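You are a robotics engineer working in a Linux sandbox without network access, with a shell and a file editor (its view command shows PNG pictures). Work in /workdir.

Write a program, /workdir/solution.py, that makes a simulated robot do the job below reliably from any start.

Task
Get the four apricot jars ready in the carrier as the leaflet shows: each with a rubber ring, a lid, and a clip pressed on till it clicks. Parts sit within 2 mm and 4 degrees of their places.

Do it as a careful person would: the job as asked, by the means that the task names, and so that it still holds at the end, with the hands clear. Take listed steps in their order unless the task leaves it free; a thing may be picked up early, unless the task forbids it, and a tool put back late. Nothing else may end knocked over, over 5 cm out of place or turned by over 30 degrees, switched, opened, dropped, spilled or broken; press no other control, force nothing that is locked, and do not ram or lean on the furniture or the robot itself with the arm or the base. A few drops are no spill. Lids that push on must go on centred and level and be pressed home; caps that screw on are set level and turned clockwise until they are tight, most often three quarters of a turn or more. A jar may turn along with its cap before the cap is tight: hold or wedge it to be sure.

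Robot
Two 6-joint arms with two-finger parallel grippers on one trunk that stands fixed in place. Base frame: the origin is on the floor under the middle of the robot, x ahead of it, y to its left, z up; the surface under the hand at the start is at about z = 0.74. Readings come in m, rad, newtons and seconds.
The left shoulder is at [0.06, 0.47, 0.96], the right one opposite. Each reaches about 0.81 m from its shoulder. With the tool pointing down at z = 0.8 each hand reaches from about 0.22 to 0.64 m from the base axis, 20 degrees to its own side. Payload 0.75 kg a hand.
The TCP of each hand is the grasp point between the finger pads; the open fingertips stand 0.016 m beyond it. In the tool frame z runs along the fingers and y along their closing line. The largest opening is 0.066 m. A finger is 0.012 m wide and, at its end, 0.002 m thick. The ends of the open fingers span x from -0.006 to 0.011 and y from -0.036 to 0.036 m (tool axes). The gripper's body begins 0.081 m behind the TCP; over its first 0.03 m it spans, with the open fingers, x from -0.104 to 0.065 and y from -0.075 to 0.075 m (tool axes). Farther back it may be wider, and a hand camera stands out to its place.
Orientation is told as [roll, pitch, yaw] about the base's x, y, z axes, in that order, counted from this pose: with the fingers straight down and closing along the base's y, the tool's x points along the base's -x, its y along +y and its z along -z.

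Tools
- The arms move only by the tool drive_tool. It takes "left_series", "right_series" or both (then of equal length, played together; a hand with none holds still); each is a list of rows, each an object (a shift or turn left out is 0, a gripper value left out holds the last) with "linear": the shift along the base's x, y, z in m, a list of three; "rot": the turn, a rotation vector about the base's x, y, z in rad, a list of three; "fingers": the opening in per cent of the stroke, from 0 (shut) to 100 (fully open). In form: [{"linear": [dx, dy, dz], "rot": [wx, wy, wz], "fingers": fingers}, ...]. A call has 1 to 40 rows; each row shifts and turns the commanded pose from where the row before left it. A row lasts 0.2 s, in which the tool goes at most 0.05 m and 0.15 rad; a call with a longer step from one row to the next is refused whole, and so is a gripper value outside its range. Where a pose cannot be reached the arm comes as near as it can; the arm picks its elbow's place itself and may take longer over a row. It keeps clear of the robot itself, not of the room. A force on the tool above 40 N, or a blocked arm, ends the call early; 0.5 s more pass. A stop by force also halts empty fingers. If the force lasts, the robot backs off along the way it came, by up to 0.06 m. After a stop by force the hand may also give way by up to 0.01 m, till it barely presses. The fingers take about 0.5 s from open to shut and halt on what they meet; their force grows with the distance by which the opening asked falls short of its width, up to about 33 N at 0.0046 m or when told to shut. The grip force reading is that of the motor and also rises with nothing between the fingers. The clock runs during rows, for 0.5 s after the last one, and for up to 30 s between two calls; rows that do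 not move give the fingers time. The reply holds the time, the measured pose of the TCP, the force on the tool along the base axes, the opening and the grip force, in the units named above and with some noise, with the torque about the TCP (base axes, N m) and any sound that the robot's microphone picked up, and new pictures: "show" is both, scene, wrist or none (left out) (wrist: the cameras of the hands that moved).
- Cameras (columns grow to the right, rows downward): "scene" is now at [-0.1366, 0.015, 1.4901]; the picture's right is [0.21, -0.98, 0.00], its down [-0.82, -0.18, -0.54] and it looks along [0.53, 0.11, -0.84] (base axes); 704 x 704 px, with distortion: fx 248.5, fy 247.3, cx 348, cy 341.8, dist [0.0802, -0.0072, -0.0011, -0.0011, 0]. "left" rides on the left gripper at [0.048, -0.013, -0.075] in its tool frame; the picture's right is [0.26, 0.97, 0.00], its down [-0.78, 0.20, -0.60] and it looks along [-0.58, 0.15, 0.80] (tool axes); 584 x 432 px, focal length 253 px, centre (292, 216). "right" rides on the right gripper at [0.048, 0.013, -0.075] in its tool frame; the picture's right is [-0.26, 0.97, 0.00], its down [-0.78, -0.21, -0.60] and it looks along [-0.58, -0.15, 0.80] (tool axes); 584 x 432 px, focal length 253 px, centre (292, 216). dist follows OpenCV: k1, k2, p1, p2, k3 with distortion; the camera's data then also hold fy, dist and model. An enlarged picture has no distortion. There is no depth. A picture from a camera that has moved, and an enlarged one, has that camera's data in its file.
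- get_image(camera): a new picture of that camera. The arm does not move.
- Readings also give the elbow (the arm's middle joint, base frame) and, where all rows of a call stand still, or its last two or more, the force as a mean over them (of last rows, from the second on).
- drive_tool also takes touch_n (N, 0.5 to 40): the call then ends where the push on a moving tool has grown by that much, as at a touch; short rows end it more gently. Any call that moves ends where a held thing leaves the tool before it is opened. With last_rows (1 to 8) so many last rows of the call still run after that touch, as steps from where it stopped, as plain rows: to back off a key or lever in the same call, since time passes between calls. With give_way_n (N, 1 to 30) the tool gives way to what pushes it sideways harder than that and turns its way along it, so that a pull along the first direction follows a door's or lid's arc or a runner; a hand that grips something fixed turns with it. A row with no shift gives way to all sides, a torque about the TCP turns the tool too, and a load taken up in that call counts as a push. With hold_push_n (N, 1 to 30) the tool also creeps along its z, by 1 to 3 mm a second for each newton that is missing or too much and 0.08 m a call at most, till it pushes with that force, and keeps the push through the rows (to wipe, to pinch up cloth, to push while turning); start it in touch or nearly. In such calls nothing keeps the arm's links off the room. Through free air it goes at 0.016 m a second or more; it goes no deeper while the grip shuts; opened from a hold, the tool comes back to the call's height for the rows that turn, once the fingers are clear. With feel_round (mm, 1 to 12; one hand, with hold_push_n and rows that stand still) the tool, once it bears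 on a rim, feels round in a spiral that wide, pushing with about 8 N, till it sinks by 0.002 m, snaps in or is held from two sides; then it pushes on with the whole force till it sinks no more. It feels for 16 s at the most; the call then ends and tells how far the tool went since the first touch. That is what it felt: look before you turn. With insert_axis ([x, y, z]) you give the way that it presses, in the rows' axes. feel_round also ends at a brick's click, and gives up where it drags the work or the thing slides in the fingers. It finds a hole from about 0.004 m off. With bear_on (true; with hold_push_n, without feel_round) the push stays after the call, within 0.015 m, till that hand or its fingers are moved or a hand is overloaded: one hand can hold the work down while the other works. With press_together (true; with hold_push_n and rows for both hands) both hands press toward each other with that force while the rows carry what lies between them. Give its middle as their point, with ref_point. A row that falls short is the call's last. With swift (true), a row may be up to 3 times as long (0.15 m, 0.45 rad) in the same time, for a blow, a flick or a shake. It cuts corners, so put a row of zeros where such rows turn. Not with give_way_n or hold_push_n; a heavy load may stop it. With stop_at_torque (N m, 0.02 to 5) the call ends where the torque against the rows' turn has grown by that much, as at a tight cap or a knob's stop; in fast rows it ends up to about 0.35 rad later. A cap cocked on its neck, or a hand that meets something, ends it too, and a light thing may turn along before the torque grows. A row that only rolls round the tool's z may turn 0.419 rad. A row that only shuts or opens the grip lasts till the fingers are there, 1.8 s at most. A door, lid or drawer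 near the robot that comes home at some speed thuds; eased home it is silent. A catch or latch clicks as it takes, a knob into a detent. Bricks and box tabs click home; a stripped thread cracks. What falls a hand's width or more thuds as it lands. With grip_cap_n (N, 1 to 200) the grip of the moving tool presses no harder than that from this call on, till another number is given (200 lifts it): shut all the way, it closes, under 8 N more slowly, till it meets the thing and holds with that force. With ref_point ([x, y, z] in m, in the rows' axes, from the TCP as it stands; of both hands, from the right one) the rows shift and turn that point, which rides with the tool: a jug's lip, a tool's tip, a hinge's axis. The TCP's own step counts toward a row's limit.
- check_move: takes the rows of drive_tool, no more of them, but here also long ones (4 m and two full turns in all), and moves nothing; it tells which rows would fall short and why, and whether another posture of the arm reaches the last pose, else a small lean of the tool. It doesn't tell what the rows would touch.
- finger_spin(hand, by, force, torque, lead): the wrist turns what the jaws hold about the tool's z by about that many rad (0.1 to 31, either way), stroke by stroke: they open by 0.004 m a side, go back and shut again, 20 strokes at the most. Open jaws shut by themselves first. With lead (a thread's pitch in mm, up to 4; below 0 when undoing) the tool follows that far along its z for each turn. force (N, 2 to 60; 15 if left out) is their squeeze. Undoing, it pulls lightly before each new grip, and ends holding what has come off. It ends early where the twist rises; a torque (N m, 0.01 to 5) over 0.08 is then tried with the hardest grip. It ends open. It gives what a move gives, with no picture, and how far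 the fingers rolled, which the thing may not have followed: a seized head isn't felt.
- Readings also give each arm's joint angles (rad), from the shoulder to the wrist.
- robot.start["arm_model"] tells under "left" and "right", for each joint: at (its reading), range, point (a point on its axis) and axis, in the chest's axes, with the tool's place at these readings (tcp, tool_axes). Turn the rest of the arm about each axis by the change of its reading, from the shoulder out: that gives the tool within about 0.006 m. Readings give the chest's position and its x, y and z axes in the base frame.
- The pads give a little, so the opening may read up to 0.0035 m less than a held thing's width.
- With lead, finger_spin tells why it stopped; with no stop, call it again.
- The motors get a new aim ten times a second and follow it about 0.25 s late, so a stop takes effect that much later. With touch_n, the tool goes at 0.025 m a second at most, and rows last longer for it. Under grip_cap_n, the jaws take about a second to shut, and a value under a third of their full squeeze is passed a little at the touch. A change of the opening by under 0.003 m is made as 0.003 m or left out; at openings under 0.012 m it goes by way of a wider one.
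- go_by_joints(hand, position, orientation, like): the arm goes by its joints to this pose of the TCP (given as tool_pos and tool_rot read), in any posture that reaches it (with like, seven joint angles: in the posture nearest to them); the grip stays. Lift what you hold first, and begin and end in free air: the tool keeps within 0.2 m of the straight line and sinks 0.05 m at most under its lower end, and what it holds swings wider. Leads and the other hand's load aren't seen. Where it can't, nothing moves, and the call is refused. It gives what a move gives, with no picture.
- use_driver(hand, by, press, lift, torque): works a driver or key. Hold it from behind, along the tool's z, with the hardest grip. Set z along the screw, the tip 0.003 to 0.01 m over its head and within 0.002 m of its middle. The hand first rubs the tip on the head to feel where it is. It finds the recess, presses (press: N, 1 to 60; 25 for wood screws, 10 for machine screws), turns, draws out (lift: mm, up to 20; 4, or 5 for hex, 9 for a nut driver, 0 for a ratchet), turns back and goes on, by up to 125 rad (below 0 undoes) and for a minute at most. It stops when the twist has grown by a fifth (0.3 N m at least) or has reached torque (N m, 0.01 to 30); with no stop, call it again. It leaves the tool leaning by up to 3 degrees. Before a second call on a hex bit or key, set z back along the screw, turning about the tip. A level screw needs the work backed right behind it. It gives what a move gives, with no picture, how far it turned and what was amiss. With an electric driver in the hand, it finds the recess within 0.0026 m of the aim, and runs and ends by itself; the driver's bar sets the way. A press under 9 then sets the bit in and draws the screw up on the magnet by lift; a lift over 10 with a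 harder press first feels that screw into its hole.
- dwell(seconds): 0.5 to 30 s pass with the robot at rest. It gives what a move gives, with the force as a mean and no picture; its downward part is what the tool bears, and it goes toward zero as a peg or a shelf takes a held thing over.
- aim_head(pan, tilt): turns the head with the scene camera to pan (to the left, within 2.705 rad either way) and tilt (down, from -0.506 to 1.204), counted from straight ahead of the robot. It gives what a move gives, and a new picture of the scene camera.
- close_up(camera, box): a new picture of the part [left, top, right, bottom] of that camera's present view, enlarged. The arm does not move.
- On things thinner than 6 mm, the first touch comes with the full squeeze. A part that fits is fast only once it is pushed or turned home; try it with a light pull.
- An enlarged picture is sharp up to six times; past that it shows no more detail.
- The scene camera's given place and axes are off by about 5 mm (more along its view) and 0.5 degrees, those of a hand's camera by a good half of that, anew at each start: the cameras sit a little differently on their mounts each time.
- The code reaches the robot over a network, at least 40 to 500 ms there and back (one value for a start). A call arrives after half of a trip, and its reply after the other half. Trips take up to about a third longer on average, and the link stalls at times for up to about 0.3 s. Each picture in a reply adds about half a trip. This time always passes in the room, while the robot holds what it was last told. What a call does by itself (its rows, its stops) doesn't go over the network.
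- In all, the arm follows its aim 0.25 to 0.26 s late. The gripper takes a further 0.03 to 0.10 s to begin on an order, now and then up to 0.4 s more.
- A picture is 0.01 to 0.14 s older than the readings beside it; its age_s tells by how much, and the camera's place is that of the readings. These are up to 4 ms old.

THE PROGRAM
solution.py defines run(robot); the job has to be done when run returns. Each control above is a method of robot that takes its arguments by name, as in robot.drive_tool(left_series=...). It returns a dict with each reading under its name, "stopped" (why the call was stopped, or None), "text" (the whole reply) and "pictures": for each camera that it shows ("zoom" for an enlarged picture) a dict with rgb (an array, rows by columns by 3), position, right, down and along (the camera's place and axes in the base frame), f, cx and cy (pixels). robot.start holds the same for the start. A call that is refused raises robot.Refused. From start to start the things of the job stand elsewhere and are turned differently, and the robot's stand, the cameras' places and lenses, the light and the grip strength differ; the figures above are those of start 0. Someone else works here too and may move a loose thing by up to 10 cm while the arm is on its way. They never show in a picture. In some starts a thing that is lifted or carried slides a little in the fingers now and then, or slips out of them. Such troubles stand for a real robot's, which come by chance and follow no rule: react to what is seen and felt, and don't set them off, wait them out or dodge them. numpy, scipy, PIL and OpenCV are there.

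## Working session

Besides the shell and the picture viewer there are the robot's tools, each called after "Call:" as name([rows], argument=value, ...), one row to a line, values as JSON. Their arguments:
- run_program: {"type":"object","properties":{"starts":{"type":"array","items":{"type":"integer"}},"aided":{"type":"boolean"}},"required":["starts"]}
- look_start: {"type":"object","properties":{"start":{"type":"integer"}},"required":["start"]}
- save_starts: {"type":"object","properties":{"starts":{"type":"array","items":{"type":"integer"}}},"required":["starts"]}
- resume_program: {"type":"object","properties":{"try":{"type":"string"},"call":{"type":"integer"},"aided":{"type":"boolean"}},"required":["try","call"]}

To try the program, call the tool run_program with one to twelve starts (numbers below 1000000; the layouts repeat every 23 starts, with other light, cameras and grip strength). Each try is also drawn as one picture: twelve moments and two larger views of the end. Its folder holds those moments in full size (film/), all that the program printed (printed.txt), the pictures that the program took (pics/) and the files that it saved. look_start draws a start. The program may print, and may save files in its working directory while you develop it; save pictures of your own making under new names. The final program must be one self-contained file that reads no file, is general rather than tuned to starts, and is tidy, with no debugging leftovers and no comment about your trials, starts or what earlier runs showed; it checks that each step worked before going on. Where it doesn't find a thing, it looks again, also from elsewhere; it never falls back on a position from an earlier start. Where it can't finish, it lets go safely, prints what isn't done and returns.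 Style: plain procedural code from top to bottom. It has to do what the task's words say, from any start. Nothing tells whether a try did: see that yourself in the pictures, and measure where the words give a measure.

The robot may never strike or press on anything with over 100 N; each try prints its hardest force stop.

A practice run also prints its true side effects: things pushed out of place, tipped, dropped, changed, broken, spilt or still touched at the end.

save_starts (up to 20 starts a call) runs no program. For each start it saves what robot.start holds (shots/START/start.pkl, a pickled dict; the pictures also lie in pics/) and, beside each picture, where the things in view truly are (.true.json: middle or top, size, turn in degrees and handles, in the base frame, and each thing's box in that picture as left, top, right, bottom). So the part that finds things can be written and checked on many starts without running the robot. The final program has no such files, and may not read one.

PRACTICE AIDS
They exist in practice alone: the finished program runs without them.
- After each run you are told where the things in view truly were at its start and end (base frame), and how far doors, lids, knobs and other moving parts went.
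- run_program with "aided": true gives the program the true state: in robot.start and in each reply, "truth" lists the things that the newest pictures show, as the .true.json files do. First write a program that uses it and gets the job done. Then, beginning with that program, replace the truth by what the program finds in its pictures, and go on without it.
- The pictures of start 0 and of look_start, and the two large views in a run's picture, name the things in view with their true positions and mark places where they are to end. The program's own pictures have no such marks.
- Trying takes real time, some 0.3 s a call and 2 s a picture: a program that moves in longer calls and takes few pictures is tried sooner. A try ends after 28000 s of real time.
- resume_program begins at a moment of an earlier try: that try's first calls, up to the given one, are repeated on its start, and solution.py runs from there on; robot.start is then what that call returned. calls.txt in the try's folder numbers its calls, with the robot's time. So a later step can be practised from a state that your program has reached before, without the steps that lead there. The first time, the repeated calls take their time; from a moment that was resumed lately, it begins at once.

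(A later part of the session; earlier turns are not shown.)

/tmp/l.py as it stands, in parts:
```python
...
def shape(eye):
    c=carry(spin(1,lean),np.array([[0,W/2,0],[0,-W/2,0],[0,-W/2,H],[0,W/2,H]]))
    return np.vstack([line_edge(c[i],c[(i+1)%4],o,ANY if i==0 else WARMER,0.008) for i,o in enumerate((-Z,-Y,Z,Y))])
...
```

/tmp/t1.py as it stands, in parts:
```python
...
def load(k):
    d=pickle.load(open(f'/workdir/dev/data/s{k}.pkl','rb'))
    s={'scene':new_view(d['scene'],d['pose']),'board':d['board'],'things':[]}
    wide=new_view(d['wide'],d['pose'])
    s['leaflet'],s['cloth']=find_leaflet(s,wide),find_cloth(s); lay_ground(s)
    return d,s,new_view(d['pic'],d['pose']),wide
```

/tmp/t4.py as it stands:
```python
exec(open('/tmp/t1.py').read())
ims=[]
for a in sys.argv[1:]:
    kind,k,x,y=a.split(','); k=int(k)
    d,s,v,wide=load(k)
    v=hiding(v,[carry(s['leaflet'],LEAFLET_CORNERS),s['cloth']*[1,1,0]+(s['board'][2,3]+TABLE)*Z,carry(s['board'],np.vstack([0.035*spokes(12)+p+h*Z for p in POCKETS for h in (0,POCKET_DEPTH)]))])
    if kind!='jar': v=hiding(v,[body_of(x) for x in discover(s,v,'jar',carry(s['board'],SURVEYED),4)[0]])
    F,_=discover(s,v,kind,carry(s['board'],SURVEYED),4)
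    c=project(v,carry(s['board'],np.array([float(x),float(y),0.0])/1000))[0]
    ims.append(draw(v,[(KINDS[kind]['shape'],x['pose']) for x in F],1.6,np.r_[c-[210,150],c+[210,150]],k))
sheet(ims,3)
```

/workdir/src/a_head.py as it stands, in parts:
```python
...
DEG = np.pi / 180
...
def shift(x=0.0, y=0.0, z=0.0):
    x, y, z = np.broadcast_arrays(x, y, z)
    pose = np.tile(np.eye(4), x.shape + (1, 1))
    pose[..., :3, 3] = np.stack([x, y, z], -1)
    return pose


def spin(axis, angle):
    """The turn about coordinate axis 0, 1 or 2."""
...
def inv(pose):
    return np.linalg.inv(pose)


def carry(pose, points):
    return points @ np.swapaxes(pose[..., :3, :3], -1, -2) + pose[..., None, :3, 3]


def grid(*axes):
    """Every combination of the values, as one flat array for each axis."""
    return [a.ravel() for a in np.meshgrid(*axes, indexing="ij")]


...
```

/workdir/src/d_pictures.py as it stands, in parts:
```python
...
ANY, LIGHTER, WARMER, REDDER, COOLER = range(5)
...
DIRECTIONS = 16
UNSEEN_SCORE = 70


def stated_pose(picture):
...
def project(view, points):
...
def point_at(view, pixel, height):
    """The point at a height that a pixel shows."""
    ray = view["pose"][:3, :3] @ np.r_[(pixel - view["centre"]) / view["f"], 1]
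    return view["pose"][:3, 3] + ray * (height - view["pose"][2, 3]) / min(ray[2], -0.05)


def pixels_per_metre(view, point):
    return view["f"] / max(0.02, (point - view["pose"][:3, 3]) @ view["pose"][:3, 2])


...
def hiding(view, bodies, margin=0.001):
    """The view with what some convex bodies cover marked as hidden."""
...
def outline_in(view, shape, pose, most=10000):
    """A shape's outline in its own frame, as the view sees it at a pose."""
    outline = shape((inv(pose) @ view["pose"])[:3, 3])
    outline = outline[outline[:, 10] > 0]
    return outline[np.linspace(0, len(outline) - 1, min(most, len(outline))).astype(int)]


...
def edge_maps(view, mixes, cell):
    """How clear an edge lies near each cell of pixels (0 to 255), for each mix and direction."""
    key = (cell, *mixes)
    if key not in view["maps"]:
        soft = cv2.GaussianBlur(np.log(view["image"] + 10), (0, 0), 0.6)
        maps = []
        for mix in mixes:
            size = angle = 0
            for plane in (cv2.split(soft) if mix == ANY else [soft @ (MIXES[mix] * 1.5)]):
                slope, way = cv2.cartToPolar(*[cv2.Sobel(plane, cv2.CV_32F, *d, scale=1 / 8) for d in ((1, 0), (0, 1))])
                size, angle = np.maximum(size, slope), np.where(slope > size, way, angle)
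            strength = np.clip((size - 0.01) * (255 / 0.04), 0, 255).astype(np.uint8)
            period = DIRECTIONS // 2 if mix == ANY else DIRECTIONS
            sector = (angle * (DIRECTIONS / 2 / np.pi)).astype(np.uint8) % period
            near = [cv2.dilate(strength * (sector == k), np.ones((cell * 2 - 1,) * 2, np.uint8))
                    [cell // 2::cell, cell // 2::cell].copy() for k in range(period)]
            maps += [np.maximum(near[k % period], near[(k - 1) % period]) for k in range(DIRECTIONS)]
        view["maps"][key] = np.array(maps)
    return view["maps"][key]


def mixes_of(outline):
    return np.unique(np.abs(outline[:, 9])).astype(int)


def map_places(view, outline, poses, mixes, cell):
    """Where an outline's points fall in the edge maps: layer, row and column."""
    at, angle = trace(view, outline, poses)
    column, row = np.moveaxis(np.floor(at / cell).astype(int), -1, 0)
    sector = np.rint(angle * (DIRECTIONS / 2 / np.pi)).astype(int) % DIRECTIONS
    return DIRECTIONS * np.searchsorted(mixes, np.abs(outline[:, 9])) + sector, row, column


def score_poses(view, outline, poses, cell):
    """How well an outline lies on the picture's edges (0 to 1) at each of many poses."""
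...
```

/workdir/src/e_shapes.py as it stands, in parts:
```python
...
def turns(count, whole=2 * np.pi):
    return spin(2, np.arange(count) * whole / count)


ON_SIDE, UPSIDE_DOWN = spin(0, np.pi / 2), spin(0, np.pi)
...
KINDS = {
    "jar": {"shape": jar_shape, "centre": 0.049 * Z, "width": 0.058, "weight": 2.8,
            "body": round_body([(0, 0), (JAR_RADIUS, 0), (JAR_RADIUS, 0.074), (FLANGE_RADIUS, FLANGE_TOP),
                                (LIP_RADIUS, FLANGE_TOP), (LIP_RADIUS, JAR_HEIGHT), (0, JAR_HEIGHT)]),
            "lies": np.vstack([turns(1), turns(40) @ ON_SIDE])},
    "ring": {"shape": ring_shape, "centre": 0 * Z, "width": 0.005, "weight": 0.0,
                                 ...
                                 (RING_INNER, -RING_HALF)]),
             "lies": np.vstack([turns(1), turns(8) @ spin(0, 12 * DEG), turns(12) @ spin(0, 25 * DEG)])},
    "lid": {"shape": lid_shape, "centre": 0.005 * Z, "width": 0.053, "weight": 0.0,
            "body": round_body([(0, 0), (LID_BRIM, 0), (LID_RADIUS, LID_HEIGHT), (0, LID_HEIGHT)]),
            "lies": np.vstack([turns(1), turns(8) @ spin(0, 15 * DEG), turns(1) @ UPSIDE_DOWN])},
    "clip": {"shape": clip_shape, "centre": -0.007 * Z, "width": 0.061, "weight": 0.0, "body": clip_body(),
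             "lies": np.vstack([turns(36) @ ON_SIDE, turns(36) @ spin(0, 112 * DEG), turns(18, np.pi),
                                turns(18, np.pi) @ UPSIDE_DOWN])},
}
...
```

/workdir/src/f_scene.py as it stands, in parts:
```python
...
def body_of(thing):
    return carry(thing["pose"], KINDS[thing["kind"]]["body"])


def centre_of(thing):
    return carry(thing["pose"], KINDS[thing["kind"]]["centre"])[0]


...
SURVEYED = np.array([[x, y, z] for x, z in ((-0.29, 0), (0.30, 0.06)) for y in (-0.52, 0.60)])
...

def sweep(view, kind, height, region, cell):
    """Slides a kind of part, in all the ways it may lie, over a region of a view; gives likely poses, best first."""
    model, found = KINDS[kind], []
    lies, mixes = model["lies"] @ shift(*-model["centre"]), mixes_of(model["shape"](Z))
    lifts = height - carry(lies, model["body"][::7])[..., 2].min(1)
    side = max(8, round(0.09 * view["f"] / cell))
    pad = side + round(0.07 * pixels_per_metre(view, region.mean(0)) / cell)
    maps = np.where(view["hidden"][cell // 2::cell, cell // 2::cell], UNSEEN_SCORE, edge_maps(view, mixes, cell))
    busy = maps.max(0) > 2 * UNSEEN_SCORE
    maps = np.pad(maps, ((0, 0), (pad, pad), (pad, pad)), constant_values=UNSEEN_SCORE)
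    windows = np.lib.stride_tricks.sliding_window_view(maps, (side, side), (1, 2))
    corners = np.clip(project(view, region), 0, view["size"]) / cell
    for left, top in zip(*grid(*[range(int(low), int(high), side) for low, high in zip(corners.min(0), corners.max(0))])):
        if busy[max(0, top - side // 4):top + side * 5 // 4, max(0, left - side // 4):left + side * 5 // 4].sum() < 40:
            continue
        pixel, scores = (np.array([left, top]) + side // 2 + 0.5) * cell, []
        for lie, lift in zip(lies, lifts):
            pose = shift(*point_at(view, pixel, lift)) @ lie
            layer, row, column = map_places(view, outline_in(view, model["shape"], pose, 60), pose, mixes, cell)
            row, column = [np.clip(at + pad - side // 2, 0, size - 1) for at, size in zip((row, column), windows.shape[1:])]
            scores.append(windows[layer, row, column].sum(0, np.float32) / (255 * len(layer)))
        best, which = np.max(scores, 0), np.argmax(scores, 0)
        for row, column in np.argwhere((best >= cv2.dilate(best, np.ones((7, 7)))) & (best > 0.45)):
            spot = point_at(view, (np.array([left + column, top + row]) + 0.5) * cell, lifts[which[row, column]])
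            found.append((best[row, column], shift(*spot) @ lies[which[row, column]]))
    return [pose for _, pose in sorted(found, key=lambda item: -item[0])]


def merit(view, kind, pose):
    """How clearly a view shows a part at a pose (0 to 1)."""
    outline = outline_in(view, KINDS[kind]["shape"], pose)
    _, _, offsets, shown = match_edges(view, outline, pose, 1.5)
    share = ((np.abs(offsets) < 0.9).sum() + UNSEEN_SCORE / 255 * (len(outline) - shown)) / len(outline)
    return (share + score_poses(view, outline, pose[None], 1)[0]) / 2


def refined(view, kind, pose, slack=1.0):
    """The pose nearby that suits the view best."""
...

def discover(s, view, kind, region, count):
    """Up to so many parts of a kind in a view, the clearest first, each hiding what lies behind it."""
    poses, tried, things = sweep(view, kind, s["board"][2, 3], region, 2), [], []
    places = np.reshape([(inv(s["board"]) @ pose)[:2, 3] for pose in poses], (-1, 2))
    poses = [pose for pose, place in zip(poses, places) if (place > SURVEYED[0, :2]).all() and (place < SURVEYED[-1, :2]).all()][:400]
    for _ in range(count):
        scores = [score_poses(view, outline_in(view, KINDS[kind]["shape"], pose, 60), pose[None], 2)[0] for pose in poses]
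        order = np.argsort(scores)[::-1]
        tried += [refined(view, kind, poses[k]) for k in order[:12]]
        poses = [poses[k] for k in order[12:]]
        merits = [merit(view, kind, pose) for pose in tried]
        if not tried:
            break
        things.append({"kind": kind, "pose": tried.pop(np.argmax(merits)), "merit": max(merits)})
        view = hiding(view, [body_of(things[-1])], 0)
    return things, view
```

View /tmp/a.png

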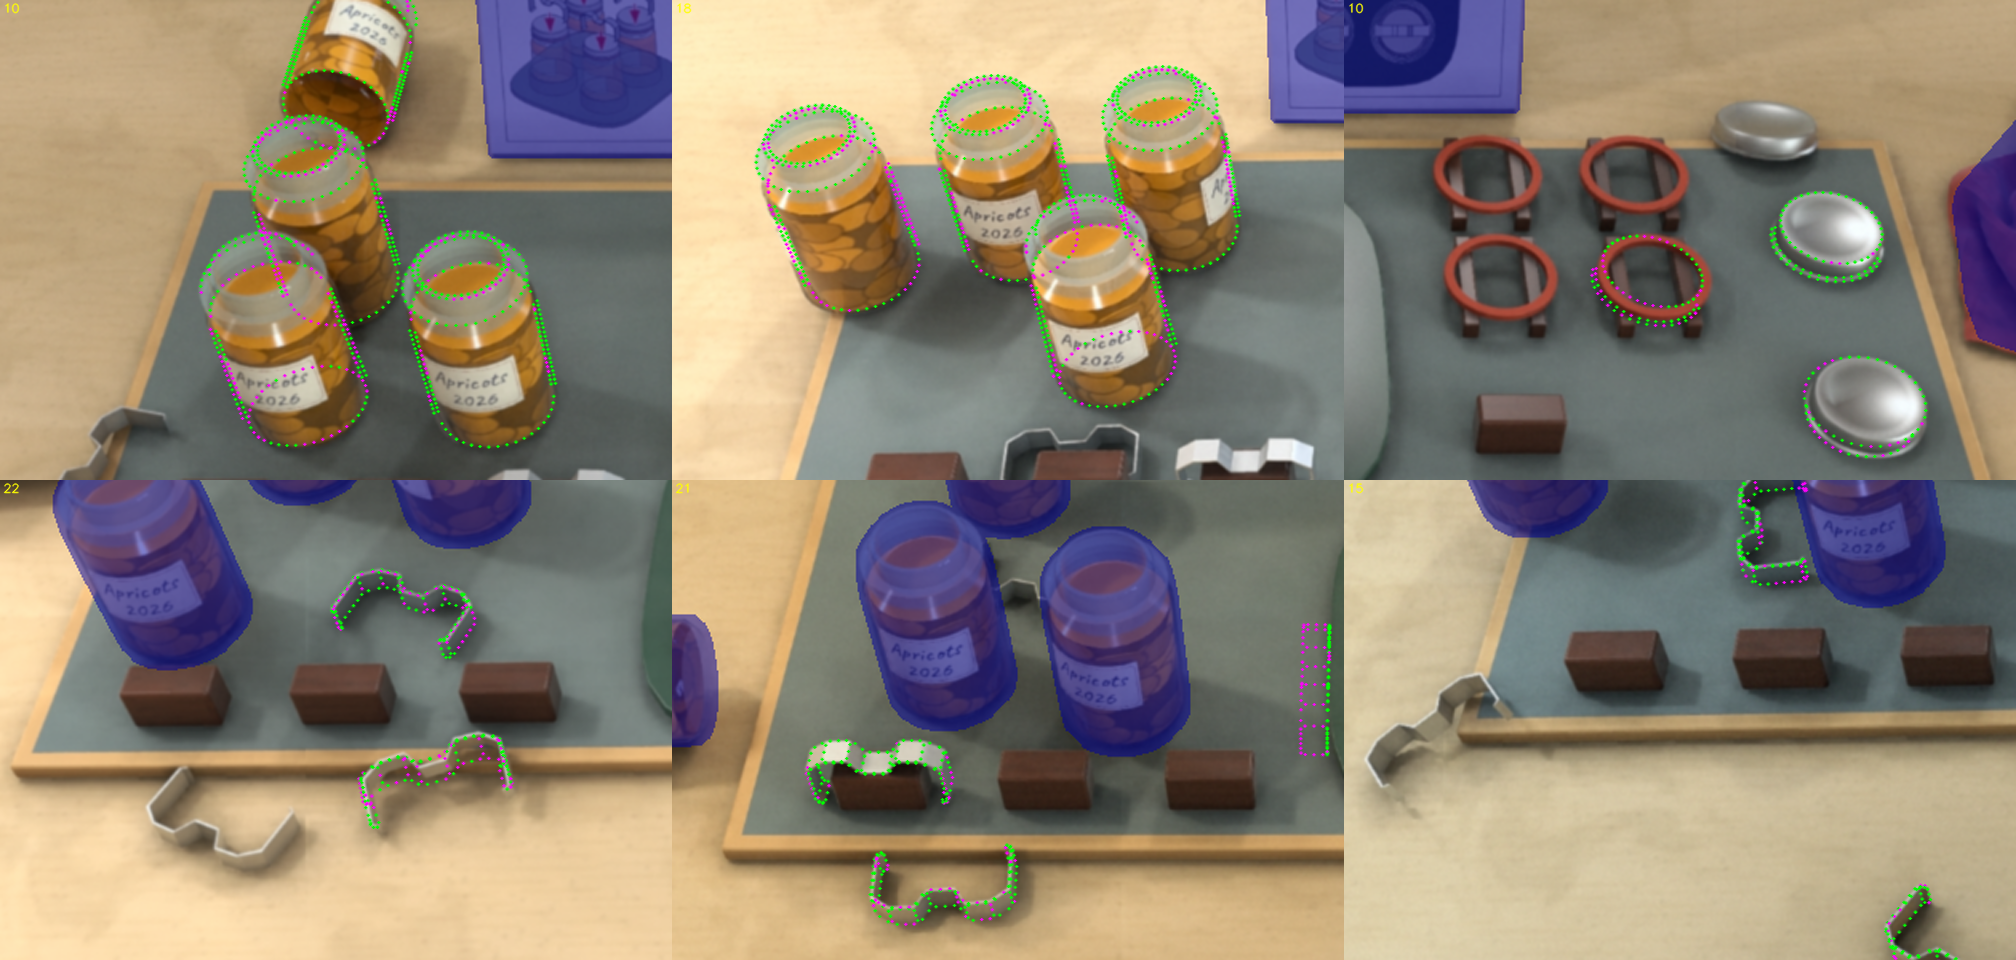

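```bash
cd /workdir; python3 - <<'E'
p='src/e_shapes.py'; t=open(p).read()
t=t.replace('"lies": np.vstack([turns(1), turns(40) @ ON_SIDE])}','"lies": [turns(1), turns(40) @ ON_SIDE]}')
t=t.replace('"lies": np.vstack([turns(1), turns(8) @ spin(0, 12 * DEG), turns(12) @ spin(0, 25 * DEG)])}','"lies": [turns(1), turns(8) @ spin(0, 12 * DEG), turns(12) @ spin(0, 25 * DEG)]}')
t=t.replace('"lies": np.vstack([turns(1), turns(8) @ spin(0, 15 * DEG), turns(1) @ UPSIDE_DOWN])}','"lies": [turns(1), turns(8) @ spin(0, 11 * DEG), turns(12) @ spin(0, 20 * DEG), turns(1) @ UPSIDE_DOWN]}')
t=t.replace('''"lies": np.vstack([turns(36) @ ON_SIDE, turns(36) @ spin(0, 112 * DEG), turns(18, np.pi),
                                turns(18, np.pi) @ UPSIDE_DOWN])}''','''"lies": [*[turns(36) @ spin(0, lean * DEG) for lean in (90, 72, 112)],
                      turns(18, np.pi), turns(18, np.pi) @ UPSIDE_DOWN]}''')
open(p,'w').write(t)
p='src/f_scene.py'; t=open(p).read()
a=t.index("def sweep"); b=t.index("def merit")
t=t[:a]+'''def sweep(view, kind, height, region, cell):
    """Slides a kind of part, in all the ways it may lie, over a region of a view; gives the likely poses."""
    model, found = KINDS[kind], []
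    mixes, side = mixes_of(model["shape"](Z)), max(8, round(0.09 * view["f"] / cell))
    pad = side + round(0.07 * pixels_per_metre(view, region.mean(0)) / cell)
    maps = np.where(view["hidden"][cell // 2::cell, cell // 2::cell], UNSEEN_SCORE, edge_maps(view, mixes, cell))
    busy = maps.max(0) > 1.5 * UNSEEN_SCORE
    maps = np.pad(maps, ((0, 0), (pad, pad), (pad, pad)), constant_values=UNSEEN_SCORE)
    windows = np.lib.stride_tricks.sliding_window_view(maps, (side, side), (1, 2))
    corners = np.clip(project(view, region), 0, view["size"]) / cell
    tiles = zip(*grid(*[range(int(low), int(high), side) for low, high in zip(corners.min(0), corners.max(0))]))
    tiles = [np.array([x, y]) for x, y in tiles
             if busy[max(0, y - side // 4):y + side * 5 // 4, max(0, x - side // 4):x + side * 5 // 4].sum() > 40]
    for lies in model["lies"]:
        lies = lies @ shift(*-model["centre"])
        lift = height - carry(lies[0], model["body"])[:, 2].min()
        for tile in tiles:
            scores = []
            for pose in shift(*point_at(view, (tile + side // 2 + 0.5) * cell, lift)) @ lies:
                layer, *places = map_places(view, outline_in(view, model["shape"], pose, 60), pose, mixes, cell)
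                row, column = [np.clip(at + pad - side // 2, 0, size - 1) for at, size in zip(places, windows.shape[1:])]
                scores.append(windows[layer, row, column].sum(0, np.float32) / (255 * len(layer)))
            best, which = np.max(scores, 0), np.argmax(scores, 0)
            found += [(best[row, column], shift(*point_at(view, (tile + [column, row] + 0.5) * cell, lift)) @ lies[which[row, column]])
                      for row, column in np.argwhere((best >= cv2.dilate(best, np.ones((7, 7)))) & (best > 0.36))]
    return [pose for _, pose in sorted(found, key=lambda item: -item[0])]


'''+t[b:]
a=t.index("def discover")
t=t[:a]+'''def discover(s, view, kind, region, count):
    """Up to so many parts of a kind in a view, the clearest first, each hiding what lies behind it."""
    model, eye = KINDS[kind], view["pose"][:3, 3]
    guesses = [{"kind": kind, "pose": pose} for pose in sweep(view, kind, s["board"][2, 3], region, 2)]
    guesses = [guess for guess in guesses if surveyed(s, centre_of(guess))][:600]
    tried, found = [], []
    for _ in range(count):
        rest = hiding(view, [body_of(thing) for thing in found])
        guesses.sort(key=lambda guess: -score_poses(rest, outline_in(view, model["shape"], guess["pose"], 60), guess["pose"][None], 2)[0])
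        tried += [dict(guess, pose=refined(view, kind, guess["pose"])) for guess in guesses[:16]]
        guesses, tried = guesses[16:], [thing for thing in tried if not any(overlap(thing, other) for other in found)]
        if not tried:
            break
        for thing in tried:
            nearer = [other for other in found if np.linalg.norm(centre_of(other) - eye) < np.linalg.norm(centre_of(thing) - eye) + 0.03]
            thing["merit"] = merit(hiding(view, [body_of(other)[::9] for other in nearer]), kind, thing["pose"])
        found.append(max(tried, key=lambda thing: thing["merit"]))
    return found, view


def surveyed(s, point):
    place = carry(inv(s["board"]), point)[0, :2]
    return (place > SURVEYED[0, :2]).all() and (place < SURVEYED[-1, :2] - [0, 0.035]).all()


def overlap(thing, other):
    return np.hypot(*(centre_of(thing) - centre_of(other))[:2]) < (0.02 if thing["kind"] == "clip" else 0.045)
'''
open(p,'w').write(t)
p='src/d_pictures.py'; t=open(p).read()
t=t.replace('''            maps += [np.maximum(near[k % period], near[(k - 1) % period]) for k in range(DIRECTIONS)]
''','''            clutter = CLUTTER * np.mean(near, 0) * (mix == ANY)
            maps += [cv2.subtract(np.maximum(near[k % period], near[(k - 1) % period]), clutter.astype(np.uint8))
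                     for k in range(DIRECTIONS)]
''').replace("UNSEEN_SCORE = 70\n","UNSEEN_SCORE = 70\nCLUTTER = 0.6\n")
open(p,'w').write(t)
E
sed -i 's/carry(s\[.board.\],np.vstack(\[0.035\*spokes(12)+p+h\*Z for p in POCKETS for h in (0,POCKET_DEPTH)\]))/carry(s["board"],np.vstack([0.066*spokes(12)+p+h*Z for p in POCKETS for h in (-0.008,0)]))/' /tmp/t3.py /tmp/t4.py
python3 /tmp/t3.py $(seq 0 11) > /tmp/o1 & python3 /tmp/t3.py $(seq 12 22) > /tmp/o2; wait; cat /tmp/o1 /tmp/o2
```

```text
0 jar 82 79 73 72 40(-114,35) | lid 94 92 92 80 52(-115,221) | clip 71 71 70(-179,-217) 67 55(-27,-118) 12s
1 jar 89 83 82 77 43(-118,-18) | lid 93 89 88 85 52(-106,303) | clip 78 74 69(-111,-148) 68 45(8,-219) 11s
2 jar 80 78 69 66 42(-115,-8) | lid 92 91 89 88 85(120,85) | clip 76(-139,-165) 75 64 60 64(48,-397) 12s
3 jar 85 84 82 75 42(-114,-50) | lid 96 95 94 80 51(7,-159) | clip 82(-58,-165) 78 72 66 47(-93,-160) 12s
4 jar 82 81 78 70 39(-115,86) | lid 92 88 84 83 48(-16,-470) | clip 79(-58,-165) 77 72 65 49(-7,-508) 11s
5 jar 81 78 74 72 43(-116,22) | lid 93 92 91 91 55(9,-233) | clip 81(-58,-165) 71 67~8 63 54(60,-397) 11s
6 jar 79 70 67 61 44(-114,-24) | lid 92 91 89 82 52(9,-234) | clip 84 81 73(-193,50) 73 47(50,-249) 11s
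7 jar 79 79 76 72 42(-116,-19) | lid 95 92 91 90 53(-47,431) | clip 80 66 66(-86,-133) 66 50(48,-395) 11s
8 jar 84 79 79 77 41(-116,42) | lid 94 93 94 92 50(92,433) | clip 82 72 72(-120,-165) 66 48(65,-398) 11s
9 jar 79 78 74 70 39(-116,16) | lid 95 94 93 92 64(129,23) | clip 68 65 62(-133,-211) 61(49,-398) 67(303,564) 12s
10 jar 82 79 69 64 42(-113,17) | lid 93 90 90 70 49(-139,327) | clip 76 73(-137,-159) 65 65 56(58,-397) 11s
11 ring 99 98 98 97 50(207,292) | jar 80 79 75 74 44(-114,-33) | lid 94 92 92 91 53(-104,296) | clip 82 73(-108,-151) 71 66 48(-94,242) 11s
12 jar 85 82 77 74 48(-6,-408) | lid 93 92 92 74 51(-150,261) | clip 74(-208,-161) 73 69 68 54(-31,-119) 12s
13 jar 81 79 78 77 43(-109,-187) | lid 95 95 93 91 52(-108,299) | clip 80 73(-110,-141) 66 58 45(49,-249) 12s
14 jar 84 84 81 76 43(-117,-18) | lid 94 94 92 91 50(7,-160) | clip 78 71(-157,71) 69 68 45(16,-388) 12s
15 jar 83 82 78 59 41(-115,25) | lid 95 88 88 87 51(8,-159) | clip 75 68(-89,-165) 61 58 49(-96,-140) 12s
16 jar 84 83 78 76 40(-118,7) | lid 92 89 88 86 52(7,-160) | clip 65 63 61 59(-174,-183) 44(-4,-509) 12s
17 jar 82 78 77 75 44(-113,-46) | lid 94 91 88 81 49(-2,-404) | clip 80 70(-151,-150) 65 60 44(-64,-149) 12s
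18 jar 77 70 70 69 42(-114,19) | lid 91 89 87 84 56(-95,226) | clip 77 70 69(-186,-186) 67 43(-104,304) 11s
19 jar 85 79 78 60 40(9,-405) | lid 94 92 91 90 49(6,-164) | clip 73 68 66(-195,37) 85 63(39,-399) 9s
20 jar 87 81 78 64 43(-115,-20) | lid 93 90 84 81 51(2,-232) | clip 76(-58,-165) 76 66 62 53(150,-462) 11s
21 jar 81 77 75 72 42(-115,-2) | lid 91 91 90 88 53(-105,305) | clip 77 70 70(-128,-174) 53(152,-464) 46(-97,243) 11s
22 jar 78 72 70 68 42(-116,30) | lid 95 95 93 91 61(121,179) | clip 82(-58,-165) 68 67 67 55(54,-398) 11s
```

```bash
cd /workdir; python3 - <<'E'
import pickle
st=pickle.load(open('shots/0/start.pkl','rb'))
for j in st['arm_model']['right']['joints']: print(j['range'],end=' ')
print(); 
L=pickle.load(open('runs/025_start0/log.pkl','rb'))
for d in L:
    if d.get('heard'): print(d['text']); print(d.keys())
import glob
for f in glob.glob('runs/*/log.pkl'):
    for d in pickle.load(open(f,'rb')):
        if d.get('stopped'): print(f,d['n'],d['stopped'])
E
```

```text
Traceback (most recent call last):
  File "<stdin>", line 3, in <module>
KeyError: 'joints'
```

```bash
cd /workdir; python3 - <<'E'
import pickle
st=pickle.load(open('shots/0/start.pkl','rb'))
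m=st['arm_model']['right']; print({k:v for k,v in m.items() if k in('range','at')})
L=pickle.load(open('runs/025_start0/log.pkl','rb'))
for d in L:
    if d.get('heard'): print(d['text'][:1500]); print(list(d.keys()), d['heard'])
import glob
for f in glob.glob('runs/*/log.pkl'):
    for d in pickle.load(open(f,'rb')):
        if d.get('stopped'): print(f,d['n'],d['stopped'])
E
```

```text
{'at': [0.87354, 0.09495, 0.0, 1.41773, -0.00052, 1.64358, 0.87022], 'range': [[-3.05433, 3.05433], [-1.81514, 1.22173], [0.0, 0.0], [0.03491, 3.10669], [-3.05433, 3.05433], [-1.8326, 2.19911], [-3.05433, 3.05433]]}
time_s: 311.1
left_tool_pos: [0.4913, -0.0173, 0.8604]
left_tool_rot: [-0.074, -0.74, 0.096]
left_wrist_force: [4.2, -5.9, 17.2]
left_ft_torque: [0.15, -0.29, 0.03]
left_opening: 0.0612
left_finger_force: 33.2
left_joint angles: [1.023, 0.953, 0.0, 0.88, -0.747, 1.004, 1.407]
left_elbow: [0.2051, 0.232, 1.0849]
right_tool_pos: [0.2597, -0.5299, 1.0808]
right_tool_rot: [0.002, -0.155, -0.304]
right_wrist_force: [-0.2, -0.6, 0.4]
right_ft_torque: [0.01, 0.0, 0.0]
right_opening: 0.0659
right_finger_force: 0.1
right_joint angles: [-0.291, -0.599, 0.0, 2.047, 0.0, 1.539, 0.01]
right_elbow: [-0.0549, -0.4349, 1.2408]
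left joints allow a turn about the tool's z of: [4.363, -1.571]
chest position: [-0.0002, -0.0001, 0.96]
chest axes: [[1.0, 0.0, 0.0003], [0.0, 1.0, 0.0], [-0.0003, 0.0, 1.0]]
head pan, tilt: [-0.023, 0.829]
heard: snap
stops so far: 1, the hardest at 47 N
['stopped', 'text', 'time_s', 'left_tool_pos', 'left_tool_rot', 'left_wrist_force', 'left_ft_torque', 'left_opening', 'left_finger_force', 'left_joint angles', 'left_elbow', 'right_tool_pos', 'right_tool_rot', 'right_wrist_force', 'right_ft_torque', 'right_opening', 'right_finger_force', 'right_joint angles', 'right_elbow', "left joints allow a turn about the tool's z of", 'chest position', 'chest axes', 'head pan, tilt', 'heard', 'stops so far', 'truth', 'call', 'kw', 'n', 'aim', 'q', 'load', 'npics', 'lost'] snap
runs/019_start0/log.pkl 53 stopped in row 2 (left hand): the force on the tool passed its limit at 47 N (the readings are from after the stop); the commanded pose is now the measured one
runs/020_start0/log.pkl 26 stopped in row 2 (right hand): the held thing left the tool; the commanded pose is now the measured one
runs/020_start0/log.pkl 34 stopped in row 5 (right hand): the held thing left the tool; the commanded pose is now the measured one
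runs/020_start0/log.pkl 48 stopped in row 5 (right hand): the held thing left the tool; the commanded pose is now the measured one
runs/020_start0/log.pkl 53 stopped in row 6 (right hand): the force on the tool passed its limit at 40 N (the readings are from after the stop); the commanded pose is now the measured one
runs/022_start0/log.pkl 47 stopped in row 5 (right hand): the held thing left the tool; the commanded pose is now the measured one
```

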